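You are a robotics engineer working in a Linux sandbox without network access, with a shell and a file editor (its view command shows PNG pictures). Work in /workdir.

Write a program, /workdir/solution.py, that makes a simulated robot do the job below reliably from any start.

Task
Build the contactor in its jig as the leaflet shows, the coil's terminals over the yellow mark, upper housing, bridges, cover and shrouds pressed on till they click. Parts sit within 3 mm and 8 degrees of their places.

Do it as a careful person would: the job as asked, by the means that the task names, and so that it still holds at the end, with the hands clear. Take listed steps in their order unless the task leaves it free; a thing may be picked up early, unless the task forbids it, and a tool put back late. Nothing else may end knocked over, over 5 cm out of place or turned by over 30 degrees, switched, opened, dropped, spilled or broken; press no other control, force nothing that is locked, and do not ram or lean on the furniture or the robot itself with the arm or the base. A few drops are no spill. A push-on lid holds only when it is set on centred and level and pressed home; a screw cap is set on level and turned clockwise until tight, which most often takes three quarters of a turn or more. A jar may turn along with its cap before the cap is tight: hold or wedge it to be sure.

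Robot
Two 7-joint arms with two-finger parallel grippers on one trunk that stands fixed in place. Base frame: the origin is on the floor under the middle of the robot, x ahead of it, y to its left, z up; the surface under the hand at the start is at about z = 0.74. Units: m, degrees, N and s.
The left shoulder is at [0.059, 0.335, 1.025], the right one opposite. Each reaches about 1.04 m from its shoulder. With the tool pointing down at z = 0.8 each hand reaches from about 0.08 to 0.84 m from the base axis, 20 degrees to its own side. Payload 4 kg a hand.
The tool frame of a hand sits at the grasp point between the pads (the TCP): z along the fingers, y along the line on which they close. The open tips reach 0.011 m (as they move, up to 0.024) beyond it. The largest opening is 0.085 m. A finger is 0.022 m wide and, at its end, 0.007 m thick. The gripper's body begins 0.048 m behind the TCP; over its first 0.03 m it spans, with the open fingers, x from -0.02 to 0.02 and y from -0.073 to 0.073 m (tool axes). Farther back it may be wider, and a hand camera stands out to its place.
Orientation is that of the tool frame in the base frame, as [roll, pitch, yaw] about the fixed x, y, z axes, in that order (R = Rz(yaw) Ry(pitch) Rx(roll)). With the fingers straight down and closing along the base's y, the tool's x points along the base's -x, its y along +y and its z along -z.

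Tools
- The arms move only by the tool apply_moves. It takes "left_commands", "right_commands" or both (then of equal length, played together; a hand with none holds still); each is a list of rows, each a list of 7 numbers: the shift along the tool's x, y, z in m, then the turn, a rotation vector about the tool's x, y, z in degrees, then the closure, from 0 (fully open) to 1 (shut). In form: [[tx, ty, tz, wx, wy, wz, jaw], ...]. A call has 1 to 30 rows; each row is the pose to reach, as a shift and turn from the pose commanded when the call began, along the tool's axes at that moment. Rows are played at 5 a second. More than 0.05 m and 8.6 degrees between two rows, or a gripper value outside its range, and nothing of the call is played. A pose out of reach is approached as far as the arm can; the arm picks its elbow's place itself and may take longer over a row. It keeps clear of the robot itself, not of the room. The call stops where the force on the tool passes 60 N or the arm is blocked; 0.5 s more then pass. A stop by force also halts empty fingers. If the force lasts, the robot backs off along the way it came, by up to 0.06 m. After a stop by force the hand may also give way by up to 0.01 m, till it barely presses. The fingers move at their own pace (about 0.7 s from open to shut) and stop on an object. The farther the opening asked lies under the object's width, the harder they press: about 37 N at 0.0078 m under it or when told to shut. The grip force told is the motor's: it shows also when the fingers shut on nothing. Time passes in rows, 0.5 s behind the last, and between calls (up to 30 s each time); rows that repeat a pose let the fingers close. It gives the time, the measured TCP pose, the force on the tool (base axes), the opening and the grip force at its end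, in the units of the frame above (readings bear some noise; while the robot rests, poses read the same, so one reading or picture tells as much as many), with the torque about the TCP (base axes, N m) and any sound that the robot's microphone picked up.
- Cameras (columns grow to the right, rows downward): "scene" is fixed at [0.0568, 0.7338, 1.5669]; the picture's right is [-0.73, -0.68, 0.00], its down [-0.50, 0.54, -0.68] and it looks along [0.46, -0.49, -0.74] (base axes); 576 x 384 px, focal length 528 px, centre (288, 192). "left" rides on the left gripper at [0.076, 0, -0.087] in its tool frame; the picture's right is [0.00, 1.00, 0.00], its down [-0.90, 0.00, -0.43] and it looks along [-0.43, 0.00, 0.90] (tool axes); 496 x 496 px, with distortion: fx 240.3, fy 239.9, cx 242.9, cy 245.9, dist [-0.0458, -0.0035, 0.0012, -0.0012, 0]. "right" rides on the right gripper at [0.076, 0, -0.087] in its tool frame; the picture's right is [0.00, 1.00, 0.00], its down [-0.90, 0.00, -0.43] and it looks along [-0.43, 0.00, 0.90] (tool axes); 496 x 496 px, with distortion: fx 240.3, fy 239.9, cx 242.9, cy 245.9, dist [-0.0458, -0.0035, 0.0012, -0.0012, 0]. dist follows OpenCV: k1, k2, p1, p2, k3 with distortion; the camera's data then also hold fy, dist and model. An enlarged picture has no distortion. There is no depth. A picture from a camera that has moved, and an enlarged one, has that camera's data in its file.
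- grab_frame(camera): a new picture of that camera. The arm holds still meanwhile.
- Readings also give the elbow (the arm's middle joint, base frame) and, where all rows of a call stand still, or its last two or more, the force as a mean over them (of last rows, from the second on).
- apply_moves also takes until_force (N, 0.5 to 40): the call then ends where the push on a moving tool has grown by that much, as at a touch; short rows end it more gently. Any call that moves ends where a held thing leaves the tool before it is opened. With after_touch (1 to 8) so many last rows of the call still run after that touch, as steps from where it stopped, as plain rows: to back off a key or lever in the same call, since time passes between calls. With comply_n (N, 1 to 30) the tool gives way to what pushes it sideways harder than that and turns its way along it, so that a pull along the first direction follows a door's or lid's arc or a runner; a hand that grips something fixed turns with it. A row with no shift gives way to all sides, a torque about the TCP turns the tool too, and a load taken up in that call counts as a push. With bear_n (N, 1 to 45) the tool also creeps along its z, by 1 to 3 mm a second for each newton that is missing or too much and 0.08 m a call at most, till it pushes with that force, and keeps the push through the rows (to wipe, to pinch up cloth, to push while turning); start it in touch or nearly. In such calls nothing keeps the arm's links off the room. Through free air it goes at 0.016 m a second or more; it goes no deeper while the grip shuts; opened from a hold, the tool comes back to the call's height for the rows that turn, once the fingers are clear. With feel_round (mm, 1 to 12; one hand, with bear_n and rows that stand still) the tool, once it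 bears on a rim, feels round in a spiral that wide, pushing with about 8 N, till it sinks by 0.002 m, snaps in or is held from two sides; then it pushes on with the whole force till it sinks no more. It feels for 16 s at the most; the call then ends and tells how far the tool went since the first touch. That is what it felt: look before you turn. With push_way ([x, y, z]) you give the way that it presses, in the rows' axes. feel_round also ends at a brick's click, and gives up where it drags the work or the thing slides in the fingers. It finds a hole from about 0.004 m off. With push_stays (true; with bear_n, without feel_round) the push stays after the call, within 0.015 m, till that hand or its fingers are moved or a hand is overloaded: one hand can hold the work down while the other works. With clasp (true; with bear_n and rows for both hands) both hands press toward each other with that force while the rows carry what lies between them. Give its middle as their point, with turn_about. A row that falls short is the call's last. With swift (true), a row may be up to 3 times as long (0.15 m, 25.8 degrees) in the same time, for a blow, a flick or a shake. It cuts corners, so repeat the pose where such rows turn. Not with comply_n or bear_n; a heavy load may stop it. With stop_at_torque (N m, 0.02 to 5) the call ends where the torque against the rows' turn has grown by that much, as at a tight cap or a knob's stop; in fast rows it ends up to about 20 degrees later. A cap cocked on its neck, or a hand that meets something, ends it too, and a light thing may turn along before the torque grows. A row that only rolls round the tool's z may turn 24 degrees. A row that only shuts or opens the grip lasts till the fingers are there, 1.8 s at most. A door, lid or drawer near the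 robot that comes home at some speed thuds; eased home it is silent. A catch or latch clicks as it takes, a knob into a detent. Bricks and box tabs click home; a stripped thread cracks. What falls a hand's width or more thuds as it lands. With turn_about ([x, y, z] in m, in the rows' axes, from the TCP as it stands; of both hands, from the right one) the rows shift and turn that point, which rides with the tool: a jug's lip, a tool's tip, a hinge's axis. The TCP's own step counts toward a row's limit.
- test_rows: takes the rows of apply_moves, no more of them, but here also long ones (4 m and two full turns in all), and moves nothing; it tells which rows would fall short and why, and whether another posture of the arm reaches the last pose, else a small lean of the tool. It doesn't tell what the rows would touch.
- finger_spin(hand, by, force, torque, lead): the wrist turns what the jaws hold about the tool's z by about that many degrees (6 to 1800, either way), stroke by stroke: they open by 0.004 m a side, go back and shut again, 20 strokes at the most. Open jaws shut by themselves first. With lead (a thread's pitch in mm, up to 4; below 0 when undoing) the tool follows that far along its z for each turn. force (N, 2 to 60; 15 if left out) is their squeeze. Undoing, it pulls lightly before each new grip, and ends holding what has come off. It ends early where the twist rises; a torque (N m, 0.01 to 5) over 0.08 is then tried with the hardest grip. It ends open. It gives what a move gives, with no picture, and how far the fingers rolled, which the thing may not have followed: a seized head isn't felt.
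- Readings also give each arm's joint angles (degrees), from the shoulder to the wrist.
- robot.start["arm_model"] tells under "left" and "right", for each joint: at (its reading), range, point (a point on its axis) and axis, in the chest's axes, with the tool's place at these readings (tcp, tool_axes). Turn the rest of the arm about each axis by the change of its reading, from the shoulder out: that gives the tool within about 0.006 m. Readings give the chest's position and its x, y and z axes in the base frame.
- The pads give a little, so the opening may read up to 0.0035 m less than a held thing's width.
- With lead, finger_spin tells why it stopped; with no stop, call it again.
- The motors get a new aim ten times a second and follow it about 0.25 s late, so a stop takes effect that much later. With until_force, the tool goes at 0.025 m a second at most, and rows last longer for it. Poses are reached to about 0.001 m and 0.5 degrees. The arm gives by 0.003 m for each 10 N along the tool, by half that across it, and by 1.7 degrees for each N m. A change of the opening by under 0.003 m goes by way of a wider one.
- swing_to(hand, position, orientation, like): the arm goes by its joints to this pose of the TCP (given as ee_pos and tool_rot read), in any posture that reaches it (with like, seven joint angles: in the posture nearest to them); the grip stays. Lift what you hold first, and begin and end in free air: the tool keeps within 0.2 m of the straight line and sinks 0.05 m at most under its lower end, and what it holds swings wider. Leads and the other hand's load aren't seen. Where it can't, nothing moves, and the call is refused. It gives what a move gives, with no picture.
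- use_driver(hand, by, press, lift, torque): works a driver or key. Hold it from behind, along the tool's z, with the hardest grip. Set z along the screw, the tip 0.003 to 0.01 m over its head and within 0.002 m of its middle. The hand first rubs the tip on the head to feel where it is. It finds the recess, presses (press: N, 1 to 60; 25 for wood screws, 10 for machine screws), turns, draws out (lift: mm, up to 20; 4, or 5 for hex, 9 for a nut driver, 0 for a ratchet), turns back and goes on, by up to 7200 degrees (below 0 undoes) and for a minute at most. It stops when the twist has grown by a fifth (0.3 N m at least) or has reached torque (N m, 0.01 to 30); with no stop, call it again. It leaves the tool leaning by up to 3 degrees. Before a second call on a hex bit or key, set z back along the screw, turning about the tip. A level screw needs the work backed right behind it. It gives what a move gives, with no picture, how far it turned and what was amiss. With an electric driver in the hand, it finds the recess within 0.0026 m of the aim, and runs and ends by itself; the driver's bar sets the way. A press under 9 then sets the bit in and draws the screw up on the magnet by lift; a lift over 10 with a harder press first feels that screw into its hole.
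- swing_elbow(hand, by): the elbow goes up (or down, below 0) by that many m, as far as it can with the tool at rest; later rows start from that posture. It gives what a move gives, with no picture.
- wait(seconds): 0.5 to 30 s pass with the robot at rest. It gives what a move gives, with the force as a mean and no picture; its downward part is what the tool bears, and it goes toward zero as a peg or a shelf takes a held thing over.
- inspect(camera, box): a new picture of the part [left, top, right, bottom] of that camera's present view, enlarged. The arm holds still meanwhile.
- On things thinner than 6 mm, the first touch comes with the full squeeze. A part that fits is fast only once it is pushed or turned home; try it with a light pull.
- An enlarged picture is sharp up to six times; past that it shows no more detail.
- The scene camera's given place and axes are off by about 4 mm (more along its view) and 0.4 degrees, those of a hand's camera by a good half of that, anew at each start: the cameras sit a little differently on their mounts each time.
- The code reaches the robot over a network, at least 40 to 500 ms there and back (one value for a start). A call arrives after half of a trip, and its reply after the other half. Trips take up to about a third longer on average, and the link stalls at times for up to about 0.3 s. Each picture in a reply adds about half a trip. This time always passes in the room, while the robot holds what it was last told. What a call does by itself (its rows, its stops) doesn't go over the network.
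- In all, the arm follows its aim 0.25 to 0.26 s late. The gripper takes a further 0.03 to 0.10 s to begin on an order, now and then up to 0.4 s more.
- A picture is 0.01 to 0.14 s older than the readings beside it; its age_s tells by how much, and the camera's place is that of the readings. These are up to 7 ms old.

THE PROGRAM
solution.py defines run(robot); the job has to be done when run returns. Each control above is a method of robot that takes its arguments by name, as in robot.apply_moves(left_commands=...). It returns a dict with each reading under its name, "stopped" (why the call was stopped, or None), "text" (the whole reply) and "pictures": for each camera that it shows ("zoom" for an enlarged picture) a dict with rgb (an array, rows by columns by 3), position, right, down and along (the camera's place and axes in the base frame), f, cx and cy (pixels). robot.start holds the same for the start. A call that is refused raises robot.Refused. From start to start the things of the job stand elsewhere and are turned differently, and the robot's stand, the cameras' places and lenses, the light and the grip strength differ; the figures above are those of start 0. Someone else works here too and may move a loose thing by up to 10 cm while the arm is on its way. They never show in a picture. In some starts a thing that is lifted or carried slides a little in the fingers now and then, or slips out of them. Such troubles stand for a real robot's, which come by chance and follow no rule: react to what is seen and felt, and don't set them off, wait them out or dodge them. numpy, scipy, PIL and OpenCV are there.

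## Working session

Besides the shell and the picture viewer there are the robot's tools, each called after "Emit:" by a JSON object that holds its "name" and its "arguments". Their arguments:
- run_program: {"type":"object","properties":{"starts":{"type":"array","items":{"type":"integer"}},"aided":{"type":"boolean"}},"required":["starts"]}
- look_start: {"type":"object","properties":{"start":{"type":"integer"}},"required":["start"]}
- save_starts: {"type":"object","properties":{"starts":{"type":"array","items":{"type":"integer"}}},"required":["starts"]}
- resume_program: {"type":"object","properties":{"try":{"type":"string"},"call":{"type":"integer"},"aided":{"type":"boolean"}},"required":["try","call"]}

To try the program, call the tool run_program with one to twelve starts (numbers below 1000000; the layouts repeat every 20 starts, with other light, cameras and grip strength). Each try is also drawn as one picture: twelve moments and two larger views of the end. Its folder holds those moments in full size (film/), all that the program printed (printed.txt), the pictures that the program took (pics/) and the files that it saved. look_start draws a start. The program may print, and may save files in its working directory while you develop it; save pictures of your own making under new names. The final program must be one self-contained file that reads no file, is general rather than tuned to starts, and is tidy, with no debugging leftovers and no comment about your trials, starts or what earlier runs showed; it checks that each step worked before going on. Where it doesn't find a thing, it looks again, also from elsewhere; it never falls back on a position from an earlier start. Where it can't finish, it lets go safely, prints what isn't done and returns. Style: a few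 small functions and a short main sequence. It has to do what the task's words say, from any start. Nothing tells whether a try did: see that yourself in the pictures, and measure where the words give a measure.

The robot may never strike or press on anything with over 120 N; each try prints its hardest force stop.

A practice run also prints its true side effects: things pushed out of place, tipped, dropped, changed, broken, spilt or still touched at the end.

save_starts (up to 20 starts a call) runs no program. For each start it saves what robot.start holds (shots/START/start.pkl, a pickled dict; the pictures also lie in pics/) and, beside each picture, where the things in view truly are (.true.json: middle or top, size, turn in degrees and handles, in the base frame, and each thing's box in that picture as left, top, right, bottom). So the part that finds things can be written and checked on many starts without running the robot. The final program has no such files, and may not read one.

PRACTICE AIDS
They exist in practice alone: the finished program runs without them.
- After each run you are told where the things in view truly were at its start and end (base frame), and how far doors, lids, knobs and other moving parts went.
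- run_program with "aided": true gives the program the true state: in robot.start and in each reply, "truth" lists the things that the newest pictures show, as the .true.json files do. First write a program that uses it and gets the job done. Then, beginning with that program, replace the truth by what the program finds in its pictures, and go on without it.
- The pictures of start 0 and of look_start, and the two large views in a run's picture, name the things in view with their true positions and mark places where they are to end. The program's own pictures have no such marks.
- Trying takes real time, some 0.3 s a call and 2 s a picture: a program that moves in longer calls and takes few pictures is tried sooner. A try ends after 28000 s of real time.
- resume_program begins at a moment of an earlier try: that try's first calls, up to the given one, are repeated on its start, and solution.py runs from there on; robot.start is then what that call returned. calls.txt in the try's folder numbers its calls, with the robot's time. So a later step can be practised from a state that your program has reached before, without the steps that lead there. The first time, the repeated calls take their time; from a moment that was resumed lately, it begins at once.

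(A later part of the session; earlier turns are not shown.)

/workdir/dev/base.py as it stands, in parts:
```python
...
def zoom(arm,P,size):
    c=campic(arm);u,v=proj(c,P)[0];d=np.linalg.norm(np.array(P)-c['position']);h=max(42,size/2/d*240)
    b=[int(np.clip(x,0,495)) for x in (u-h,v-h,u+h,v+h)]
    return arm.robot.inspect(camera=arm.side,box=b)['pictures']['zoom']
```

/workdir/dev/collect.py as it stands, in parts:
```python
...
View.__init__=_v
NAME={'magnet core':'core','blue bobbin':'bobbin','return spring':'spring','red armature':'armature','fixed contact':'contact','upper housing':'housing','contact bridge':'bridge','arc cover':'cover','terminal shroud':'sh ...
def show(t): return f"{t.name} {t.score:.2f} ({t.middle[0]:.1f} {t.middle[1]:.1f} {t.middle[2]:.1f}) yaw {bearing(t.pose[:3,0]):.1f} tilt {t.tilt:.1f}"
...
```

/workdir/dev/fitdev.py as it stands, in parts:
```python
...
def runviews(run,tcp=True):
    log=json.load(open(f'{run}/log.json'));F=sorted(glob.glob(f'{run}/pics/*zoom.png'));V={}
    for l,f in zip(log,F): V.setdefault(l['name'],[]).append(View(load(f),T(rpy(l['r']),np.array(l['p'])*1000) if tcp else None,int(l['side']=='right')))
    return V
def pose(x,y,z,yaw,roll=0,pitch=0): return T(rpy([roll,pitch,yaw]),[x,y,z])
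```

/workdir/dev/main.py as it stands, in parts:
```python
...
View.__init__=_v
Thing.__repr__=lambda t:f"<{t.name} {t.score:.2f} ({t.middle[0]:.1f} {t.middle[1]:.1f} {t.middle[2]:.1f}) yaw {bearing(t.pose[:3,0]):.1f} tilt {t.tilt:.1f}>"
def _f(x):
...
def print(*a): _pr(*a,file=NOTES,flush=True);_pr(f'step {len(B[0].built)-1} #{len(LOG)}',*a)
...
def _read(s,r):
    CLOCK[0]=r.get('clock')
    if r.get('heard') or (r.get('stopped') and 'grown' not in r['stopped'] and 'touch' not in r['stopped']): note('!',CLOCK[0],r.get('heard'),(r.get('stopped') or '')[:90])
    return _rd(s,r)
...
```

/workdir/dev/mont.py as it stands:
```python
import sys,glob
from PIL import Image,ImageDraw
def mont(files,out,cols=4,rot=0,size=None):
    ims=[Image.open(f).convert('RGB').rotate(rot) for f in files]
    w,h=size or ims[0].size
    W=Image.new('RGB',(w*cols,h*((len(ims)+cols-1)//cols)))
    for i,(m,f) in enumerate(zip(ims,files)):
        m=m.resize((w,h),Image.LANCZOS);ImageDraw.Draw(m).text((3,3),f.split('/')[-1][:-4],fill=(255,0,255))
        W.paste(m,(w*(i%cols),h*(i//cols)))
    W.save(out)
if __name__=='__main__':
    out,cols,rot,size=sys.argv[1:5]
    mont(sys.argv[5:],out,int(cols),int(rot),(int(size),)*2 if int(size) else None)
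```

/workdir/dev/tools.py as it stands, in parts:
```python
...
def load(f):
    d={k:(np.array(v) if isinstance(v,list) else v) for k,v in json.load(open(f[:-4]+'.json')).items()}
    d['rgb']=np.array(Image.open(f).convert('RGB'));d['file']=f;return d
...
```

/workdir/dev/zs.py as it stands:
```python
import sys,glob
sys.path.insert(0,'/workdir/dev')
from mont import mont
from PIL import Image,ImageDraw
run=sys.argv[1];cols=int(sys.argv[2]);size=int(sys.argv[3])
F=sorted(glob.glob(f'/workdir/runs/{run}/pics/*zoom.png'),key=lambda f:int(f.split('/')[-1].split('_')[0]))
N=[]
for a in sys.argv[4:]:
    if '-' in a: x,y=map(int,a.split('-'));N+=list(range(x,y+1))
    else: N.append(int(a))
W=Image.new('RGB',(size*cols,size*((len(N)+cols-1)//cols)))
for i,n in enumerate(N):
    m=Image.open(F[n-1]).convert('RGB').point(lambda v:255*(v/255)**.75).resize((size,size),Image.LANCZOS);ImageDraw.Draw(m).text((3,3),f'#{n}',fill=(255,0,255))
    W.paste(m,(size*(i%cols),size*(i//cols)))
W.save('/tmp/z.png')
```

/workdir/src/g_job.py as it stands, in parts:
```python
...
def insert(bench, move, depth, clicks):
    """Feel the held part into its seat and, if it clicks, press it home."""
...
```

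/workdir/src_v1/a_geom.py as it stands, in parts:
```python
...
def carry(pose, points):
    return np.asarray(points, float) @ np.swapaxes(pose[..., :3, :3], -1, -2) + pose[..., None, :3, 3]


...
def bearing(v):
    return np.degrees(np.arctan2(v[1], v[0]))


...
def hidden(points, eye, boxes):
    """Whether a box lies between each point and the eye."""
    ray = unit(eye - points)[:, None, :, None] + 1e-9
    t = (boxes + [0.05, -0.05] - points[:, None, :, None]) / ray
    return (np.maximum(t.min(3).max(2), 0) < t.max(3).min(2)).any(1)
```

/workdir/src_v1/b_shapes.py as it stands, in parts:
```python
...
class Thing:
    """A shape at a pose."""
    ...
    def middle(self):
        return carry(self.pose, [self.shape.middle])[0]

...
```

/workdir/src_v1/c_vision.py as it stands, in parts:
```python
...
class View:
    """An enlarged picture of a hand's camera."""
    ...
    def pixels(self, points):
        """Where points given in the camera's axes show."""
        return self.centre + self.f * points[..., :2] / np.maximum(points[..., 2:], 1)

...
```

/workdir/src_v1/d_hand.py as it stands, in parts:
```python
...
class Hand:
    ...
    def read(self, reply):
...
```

```bash
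cd /workdir; tail -n 62 runs/014_start2/notes.txt | cut -c1-170; grep -h "^#.* real" runs/014_*/notes.txt
```

```text
#134 in hand 56.00 0.00 0.67 0.67
#134 ! 694.60 snap stopped in row 8 (left hand): the force on the tool changed by as much as was asked; the c
#134 down (0 0) [-0.5 -0.2 -0.7 -0.5  0.7 -0.1] [ 0.7 -1.6 -2.7] True
#136 placed 0.60 [ 0.1 -1.1 -1.3 -0.9 -0.1 -0.1]
#136 == 15 shroud 700.20
#136 host housing 0.43 [-0.  -0.9 -0.  -0.  -0.  -0.2]
#138 close <shroud 0.77 (532.9 -113.7 762.5) yaw -31.9 tilt 9.9> <shroud 0.55 (533.0 -115.1 757.4) yaw 148.1 tilt 2.2>
#138 plan True (right 8.40 55.80 [[ 6.  0. 11.]] 0.00 0.00)
#139 last look 0.57 0.48
#139 picked 56.10 55.80 [ 0.3  0.  -0.6] [-0.2  0.5  0.4  0.2  0.3 -0.1]
#141 in hand 56.10 0.00 0.74 0.74
#141 ! 729.90 None stopped in row 6 (right hand): the force on the tool changed by as much as was asked; the 
#141 down (0 0) [-0.7  0.7  7.7  0.1 -0.   0.3] [-0.2  0.2  0.5] False
#142 in hand 56.10 0.00 0.57 0.57
#142 ! 735.70 None stopped in row 5 (right hand): the force on the tool changed by as much as was asked; the 
#142 down (0 1) [-0.2  0.9  7.3 -0.1 -0.   0.1] [ 0.1 -0.4 -0.1] False
#143 in hand 56.10 0.00 0.60 0.60
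#143 ! 740.40 None stopped in row 7 (right hand): the force on the tool changed by as much as was asked; the 
#143 down (0 -1) [ 0.7 -0.9  2.1 -0.2 -0.1  0.2] [-0.6 -1.   0.1] False
#143 ! 741.90 snap, pop stopped in row 5 (right hand): the force on the tool changed by as much as was asked; the 
#143 press 12 [ 0.8 -1.1  1.  -0.1 -0.5 -0.3] [ 0.6 -2.1 -1.5] True
#145 placed 0.46 [-1.1 -0.5  0.4  0.6  5.4 -0.2]
#145 == 16 shroud 747.40
#145 host housing 0.35 [-0.1  0.2  0.  -0.   0.  -0.2]
#147 close <shroud 0.74 (368.5 -165.6 752.7) yaw 165.8 tilt 8.5> <shroud 0.56 (368.7 -165.2 755.7) yaw -14.4 tilt 8.8>
#147 plan True (right 21.44 55.80 [[-6.4  0.  10.2]] 22.50 0.00)
#148 last look 0.49 0.52
#148 picked 56.00 55.80 [ 0.1 -0.2 -0.8] [-0.4 -0.   0.2 -0.1  0.2  0.3]
#150 in hand 56.00 0.00 0.69 0.69
#150 ! 780.50 snap stopped in row 6 (right hand): the force on the tool changed by as much as was asked; the 
#150 down (0 0) [-1.1 -0.4  4.9  0.3 -0.1 -0.1] [-0.2 -0.1  1.2] True
#151 in hand 56.00 0.00 0.69 0.69
#151 ! 785.10 None stopped in row 6 (right hand): the force on the tool changed by as much as was asked; the 
#151 down (0 1) [-1.  -0.8  4.9  0.  -0.1  0.5] [ 0.6 -1.2  0.5] False
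#152 in hand 56.00 0.00 0.68 0.68
#152 ! 789.70 None stopped in row 7 (right hand): the force on the tool changed by as much as was asked; the 
#152 down (0 -1) [-1.3  0.3  5.3  0.   0.1 -0.1] [ 0.5 -0.3  0.6] False
#153 in hand 56.00 0.00 0.68 0.68
#153 ! 795.80 None stopped in row 7 (right hand): the force on the tool changed by as much as was asked; the 
#153 down (1 0) [-0.8 -0.1  4.6  0.3  0.2  0.2] [-0.1  0.5  1.1] False
#154 in hand 56.00 0.00 0.69 0.69
#154 ! 803.50 None stopped in row 7 (right hand): the force on the tool changed by as much as was asked; the 
#154 down (-1 0) [-0.9 -0.2  5.  -0.  -0.2 -0.2] [-0.6  2.3  1.5] False
#155 in hand 56.00 0.00 0.68 0.68
#155 ! 809.50 None stopped in row 6 (right hand): the force on the tool changed by as much as was asked; the 
#155 down (2 0) [-0.   0.4  4.7  0.3  0.1  0.1] [1.2 2.6 0.3] False
#156 in hand 56.00 0.00 0.68 0.68
#156 ! 814.10 None stopped in row 6 (right hand): the force on the tool changed by as much as was asked; the 
#156 down (-2 0) [-0.8  0.5  5.4  0.   0.1 -0.1] [-0.1  0.2  0.4] False
Trying again: the shroud does not go in
#156 ! 825.50 None stopped in row 12 (right hand): the force on the tool changed by as much as was asked; the
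#156 set down [ 0.8  0.1  0.8  0.2 -0.3 -0.3] [-0.1 -0.7  0.6]
#158 close <shroud 1.00 (534.2 -111.4 760.2) yaw 19.7 tilt 0.3> <shroud 0.57 (534.1 -112.0 759.4) yaw -160.1 tilt 0.0>
#158 plan True (right 7.86 55.80 [[-6.  0. 11.]] 0.00 0.00)
#159 last look 0.53 0.37
#159 picked 56.10 55.80 [ 0.2 -0.6  0.4] [ 0.  -0.5 -0.8 -0.1  0.2 -0. ]
#161 in hand 56.10 0.00 0.62 0.62
#161 ! 853.10 snap stopped in row 7 (right hand): the force on the tool changed by as much as was asked; the 
#161 down (0 0) [ 0.5  0.4 -0.5  0.3  0.2 -0.1] [0.9 0.3 0.6] True
#163 placed 0.49 [-1.4  0.1 -0.3 -0.2  3.3 -0.6]
The contactor is built.
#163 real 1194.98 cpu 143.02
#118 real 877.59 cpu 160.82
#163 real 1194.98 cpu 143.02
#57 real 405.28 cpu 92.10
#195 real 1624.10 cpu 172.65
```

View /workdir/runs/014_start2/film.png

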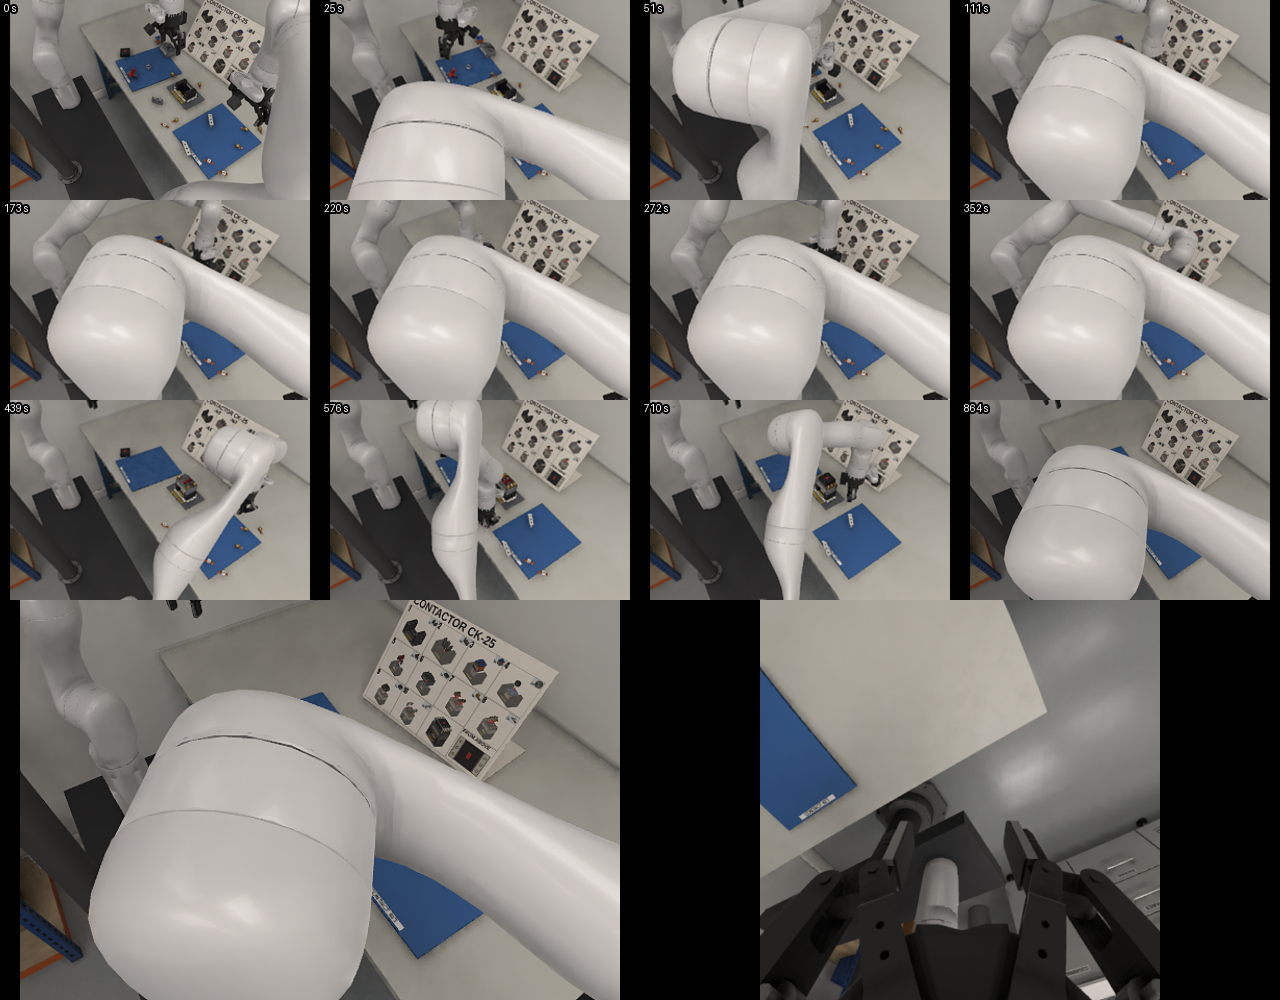

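```bash
cd /workdir; sed -i "s/'grown' not in r\['stopped'\] and 'touch' not in r\['stopped'\]/'as was asked' not in r['stopped']/" dev/main.py; for s in 2 4; do grep -h "snap\|pop\|thud\|click\|==" runs/014_start$s/notes.txt | cut -c1-40 | tr '\n' ';'; echo; done; python dev/zs.py 014_start2 4 400 135 136 141 143 144 145 150 156 161 162 163
```

```text
#30 == 0 core 113.30;#37 == 1 bobbin 174.60;#44 == 2 spring 208.20;#51 == 3 armature 239.50;#58 == 4 housing 275.60;#63 ! 309.30 snap stopped in row 18 (lef;#65 == 5 contact 314.80;#72 == 6 contact 357.80;#79 == 7 contact 385.00;#87 == 8 contact 435.00;#94 == 9 contact 471.20;#101 == 10 contact 517.10;#108 == 11 bridge 562.00;#113 ! 588.60 snap ;#115 == 12 bridge 594.70;#120 ! 623.30 snap stopped in row 5 (rig;#122 == 13 bridge 628.60;#127 ! 656.80 snap stopped in row 5 (rig;#129 == 14 cover 662.70;#134 ! 694.60 snap stopped in row 8 (lef;#136 == 15 shroud 700.20;#143 ! 741.90 snap, pop stopped in row 5;#145 == 16 shroud 747.40;#150 ! 780.50 snap stopped in row 6 (rig;#161 ! 853.10 snap stopped in row 7 (rig;
#30 == 0 core 133.60;#37 == 1 bobbin 203.30;#44 == 2 spring 238.70;#51 == 3 armature 283.40;#58 == 4 housing 323.90;#68 ! 400.50 snap stopped in row 18 (lef;#70 == 5 contact 407.50;#77 == 6 contact 460.40;#87 == 7 contact 530.50;#104 == 8 contact 637.20;#118 == 9 contact 727.50;#128 == 10 contact 814.50;#149 == 11 bridge 975.60;#154 ! 1013.50 snap stopped in row 6 (le;#156 == 12 bridge 1020.40;#164 ! 1070.00 snap ;#166 == 13 bridge 1077.40;#171 ! 1110.30 snap ;#173 == 14 cover 1118.00;#178 ! 1156.10 snap stopped in row 8 (le;#180 == 15 shroud 1163.10;#185 ! 1198.80 snap stopped in row 7 (le;#187 == 16 shroud 1205.70;#193 ! 1259.80 snap ;
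```

View /tmp/z.png

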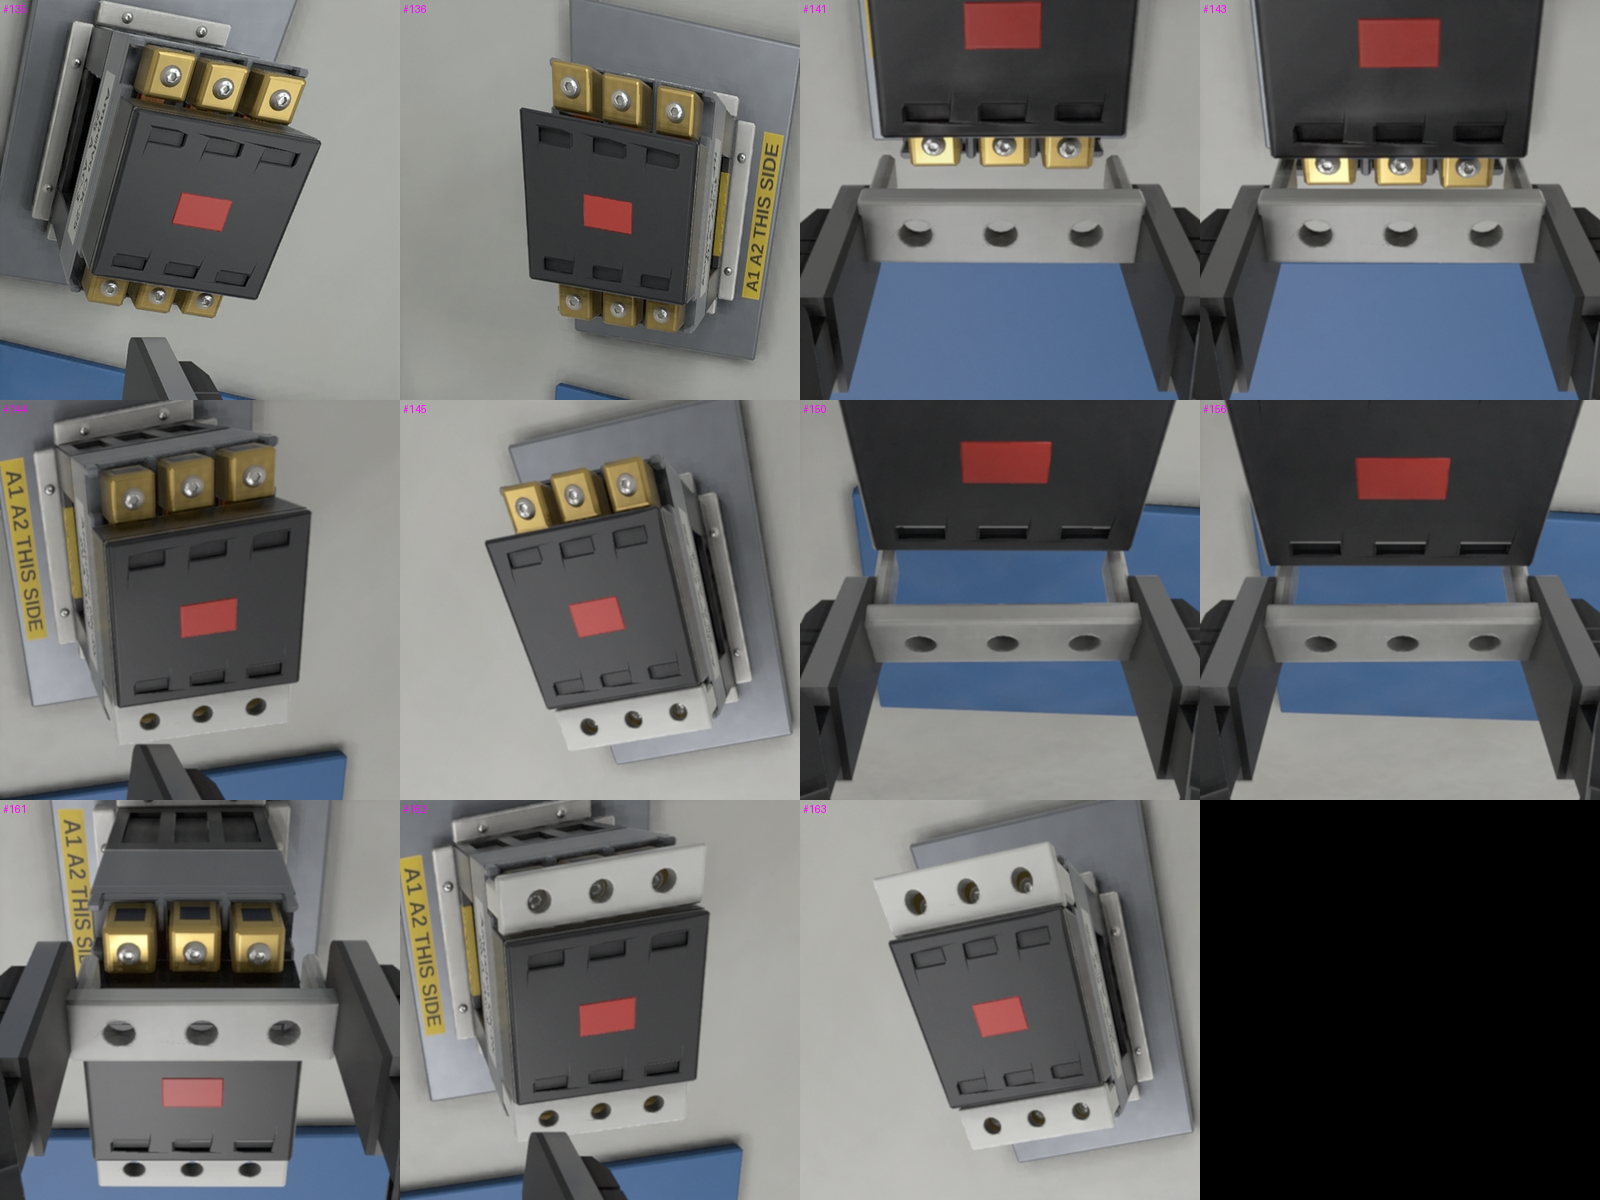

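```bash
cd /workdir; cat > dev/off.py <<'E'
"""offline harness"""
import sys,pickle,time;sys.path.insert(0,'/workdir/dev')
import tools,json,glob
from types import SimpleNamespace as NS
def note(*a): pass
class _L(list):
    def __getitem__(s,k): return {}
LOG=_L();CLOCK=[0]
for f in sorted(glob.glob('/workdir/src/[a-g]_*.py')): exec(compile(open(f).read(),f,'exec'))
np.set_printoptions(precision=2,suppress=True,linewidth=170)
NAME={'magnet core':'core','blue bobbin':'bobbin','return spring':'spring','red armature':'armature','fixed contact':'contact','upper housing':'housing','contact bridge':'bridge','arc cover':'cover','terminal shroud':'shroud','lower housing':'base'}
Thing.__repr__=lambda t:f"<{t.name} {t.score:.2f} ({t.middle[0]:.1f} {t.middle[1]:.1f} {t.middle[2]:.1f}) yaw {bearing(t.pose[:3,0]):.1f} tilt {t.tilt:.1f}>"
class Run:
    def __init__(s,run):
        s.name=run;s.dir='/workdir/runs/'+run;s.L=json.load(open(s.dir+'/log.json'))['log'];s.notes=open(s.dir+'/notes.txt').read().split('\n')
        s.F=sorted(glob.glob(s.dir+'/pics/*zoom.png'),key=lambda f:int(f.split('/')[-1].split('_')[0]))
        s.mount={l['side']:np.array(l['mount']) for l in s.L}
    def __getitem__(s,n):
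        l=s.L[n-1];h=NS(side=l['side'],mount=s.mount[l['side']],white=np.array(l['white']),pose=np.array(l['tool']),width=l['width'])
        v=View(h,tools.load(s.F[n-1]));v.log=l;v.n=n;return v
    def things(s,n,kind=None): return [Thing(a,np.array(p),sc) for a,p,sc,k in s.L[n-1].get('things',[]) if kind is None or k==kind]
    def truth(s,n,name=None):
        T=s.L[n-1].get('truth') or []
        T=T['things'] if isinstance(T,dict) else T
        return [(NAME.get(t['name'],t['name']),np.array(t['centre'])*1000,t['yaw'],t.get('tilt')) for t in T if name is None or NAME.get(t['name'])==name]
    def lines(s,word): return [(int(l.split()[0][1:]),l) for l in s.notes if l.startswith('#') and ' '.join(l.split()[1:]).startswith(word)]
def draw(v,items,gamma=.7,k=1,r=10):
    im=(255*(v.rgb/255.)**gamma).astype(np.uint8);im=cv2.resize(im,None,fx=k,fy=k,interpolation=cv2.INTER_CUBIC)
    for it in items:
        sh,ps=(it.shape,it.pose) if isinstance(it,Thing) else it[:2];M=inv(v.camera)@ps;q=v.pixels(carry(M,sh.edges[~hidden(sh.edges,inv(M)[:3,3],sh.boxes)]))
        for p in q[(abs(q)<3000).all(1)]: cv2.circle(im,tuple(int(c) for c in ((p+.5)*k-.5)*16),r,(0,255,0),-1,cv2.LINE_AA,4)
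    cv2.putText(im,f'#{v.n}',(3,14),0,.5,(255,0,255),1)
    return im
def sheet(ims,cols=4,size=400,out='/tmp/z.png'):
    ims=[cv2.resize(m,(size,size),interpolation=cv2.INTER_AREA) for m in ims];ims+=[ims[0]*0]*(-len(ims)%cols)
    cv2.imwrite(out,np.vstack([np.hstack(ims[i:i+cols]) for i in range(0,len(ims),cols)])[...,::-1])
E
cat > /tmp/t.py <<'E'
exec(open('/workdir/dev/off.py').read())
R=Run('014_start2')
print(R.L[161]['truth'])
for n in (135,136,141,142,143,144,145,150,151,156,161,162,163):
    print(n,[(t[0],t[1].round().tolist(),t[2],t[3]) for t in R.truth(n) if t[0] in('shroud','cover','housing')])
ims=[]
for n in (137,138,139,140,146,147,148,149,157,158,159,160):
    m={137:139,138:139,146:148,147:148,157:159,158:159,140:139,149:148,160:159}.get(n,n)
    ims.append(draw(R[n],[t for t in R.things(m,2) if t.name=='shroud'],r=14))
    print(n,R.truth(n,'shroud'))
sheet(ims)
E
python /tmp/t.py
```

```text
[{'name': 'magnet core', 'centre': [0.54, 0.075, 0.77], 'size': [0.052, 0.014, 0.03], 'yaw': 90.0, 'tilt': 0, 'foot_top_z': [0.755, 0.785]}, {'name': 'blue bobbin', 'centre': [0.539, 0.075, 0.781], 'size': [0.036, 0.045, 0.033], 'yaw': -91.0, 'tilt': 0, 'foot_top_z': [0.765, 0.798]}, {'name': 'return spring', 'centre': [0.54, 0.074, 0.801], 'size': [0.025, 0.025, 0.012], 'yaw': 28.0, 'tilt': 0, 'foot_top_z': [0.795, 0.807]}, {'name': 'red armature', 'centre': [0.54, 0.075, 0.815], 'size': [0.052, 0.046, 0.053], 'yaw': -91.0, 'tilt': 0, 'foot_top_z': [0.789, 0.842]}, {'name': 'fixed contact', 'centre': [0.524, 0.102, 0.834], 'size': [0.03, 0.013, 0.015], 'yaw': 89.0, 'tilt': 0, 'foot_top_z': [0.826, 0.841]}, {'name': 'fixed contact', 'centre': [0.556, 0.048, 0.834], 'size': [0.03, 0.013, 0.015], 'yaw': -91.0, 'tilt': 0, 'foot_top_z': [0.826, 0.841]}, {'name': 'fixed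 contact', 'centre': [0.54, 0.048, 0.834], 'size': [0.03, 0.013, 0.015], 'yaw': -91.0, 'tilt': 0, 'foot_top_z': [0.826, 0.841]}, {'name': 'fixed contact', 'centre': [0.557, 0.101, 0.834], 'size': [0.03, 0.013, 0.015], 'yaw': 90.0, 'tilt': 0, 'foot_top_z': [0.826, 0.841]}, {'name': 'fixed contact', 'centre': [0.523, 0.048, 0.834], 'size': [0.03, 0.013, 0.015], 'yaw': -91.0, 'tilt': 0, 'foot_top_z': [0.826, 0.841]}, {'name': 'fixed contact', 'centre': [0.541, 0.102, 0.834], 'size': [0.03, 0.013, 0.015], 'yaw': 89.0, 'tilt': 0, 'foot_top_z': [0.826, 0.841]}, {'name': 'upper housing', 'centre': [0.54, 0.075, 0.817], 'size': [0.088, 0.056, 0.041], 'yaw': -91.0, 'tilt': 0, 'foot_top_z': [0.796, 0.837]}, {'name': 'contact bridge', 'centre': [0.54, 0.075, 0.84], 'size': [0.039, 0.012, 0.013], 'yaw': 89.0, 'tilt': 0, 'foot_top_z': [0.834, 0.847]}, {'name': 'contact bridge', 'centre': [0.523, 0.075, 0.84], 'size': [0.039, 0.012, 0.013], 'yaw': 89.0, 'tilt': 0, 'foot_top_z': [0.834, 0.847]}, {'name': 'contact bridge', 'centre': [0.557, 0.075, 0.84], 'size': [0.039, 0.012, 0.013], 'yaw': -90.0, 'tilt': 0, 'foot_top_z': [0.834, 0.847]}, {'name': 'arc cover', 'centre': [0.54, 0.075, 0.843], 'size': [0.053, 0.056, 0.022], 'yaw': 89.0, 'tilt': 0, 'foot_top_z': [0.832, 0.854]}, {'name': 'terminal shroud', 'centre': [0.539, 0.039, 0.838], 'size': [0.016, 0.056, 0.023], 'yaw': 89.0, 'tilt': 0, 'foot_top_z': [0.826, 0.849]}]
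135 [('housing', [540.0, 75.0, 817.0], -90.0, 0), ('cover', [540.0, 75.0, 843.0], 90.0, 0), ('shroud', [534.0, -115.0, 759.0], -32.0, 0)]
136 [('housing', [540.0, 75.0, 817.0], -90.0, 0), ('cover', [540.0, 75.0, 843.0], 90.0, 0), ('shroud', [534.0, -115.0, 759.0], -32.0, 0)]
141 [('housing', [540.0, 75.0, 817.0], -90.0, 0), ('cover', [540.0, 75.0, 843.0], 90.0, 0), ('shroud', [539.0, 40.0, 865.0], 90.0, 3)]
142 [('housing', [540.0, 75.0, 817.0], -90.0, 0), ('cover', [540.0, 75.0, 843.0], 90.0, 0), ('shroud', [540.0, 41.0, 858.0], 90.0, 3)]
143 [('housing', [540.0, 75.0, 817.0], -90.0, 0), ('cover', [540.0, 75.0, 843.0], 90.0, 0), ('shroud', [540.0, 41.0, 858.0], 90.0, 3)]
144 [('housing', [540.0, 75.0, 818.0], -91.0, 0), ('cover', [540.0, 75.0, 844.0], 89.0, 0), ('shroud', [539.0, 40.0, 839.0], 89.0, 0)]
145 [('housing', [540.0, 75.0, 818.0], -91.0, 0), ('cover', [540.0, 75.0, 844.0], 89.0, 0), ('shroud', [539.0, 40.0, 839.0], 89.0, 0)]
150 [('housing', [540.0, 75.0, 818.0], -91.0, 0), ('cover', [540.0, 75.0, 844.0], 89.0, 0), ('shroud', [539.0, 40.0, 839.0], 89.0, 0)]
151 [('housing', [540.0, 76.0, 817.0], -91.0, 0), ('cover', [540.0, 76.0, 843.0], 89.0, 0), ('shroud', [539.0, 40.0, 838.0], 89.0, 0)]
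156 [('housing', [540.0, 75.0, 817.0], -91.0, 0), ('cover', [540.0, 75.0, 843.0], 89.0, 0), ('shroud', [539.0, 39.0, 838.0], 89.0, 0)]
161 [('housing', [540.0, 75.0, 817.0], -91.0, 0), ('cover', [540.0, 75.0, 843.0], 89.0, 0), ('shroud', [539.0, 39.0, 838.0], 89.0, 0)]
162 [('housing', [540.0, 75.0, 817.0], -91.0, 0), ('cover', [540.0, 75.0, 843.0], 89.0, 0), ('shroud', [539.0, 39.0, 838.0], 89.0, 0)]
163 [('housing', [540.0, 75.0, 817.0], -91.0, 0), ('cover', [540.0, 75.0, 843.0], 89.0, 0), ('shroud', [539.0, 39.0, 838.0], 89.0, 0)]
137 [('shroud', array([ 534., -115.,  759.]), -32.0, 0)]
138 [('shroud', array([ 534., -115.,  759.]), -32.0, 0)]
139 [('shroud', array([ 534., -115.,  759.]), -32.0, 0)]
140 [('shroud', array([ 534., -116.,  760.]), -32.0, 1)]
146 [('shroud', array([539.,  40., 839.]), 89.0, 0)]
147 [('shroud', array([539.,  40., 839.]), 89.0, 0)]
148 [('shroud', array([539.,  40., 839.]), 89.0, 0)]
149 [('shroud', array([539.,  40., 839.]), 89.0, 0)]
157 [('shroud', array([539.,  39., 838.]), 89.0, 0)]
158 [('shroud', array([539.,  39., 838.]), 89.0, 0)]
159 [('shroud', array([539.,  39., 838.]), 89.0, 0)]
160 [('shroud', array([539.,  39., 838.]), 89.0, 0)]
```

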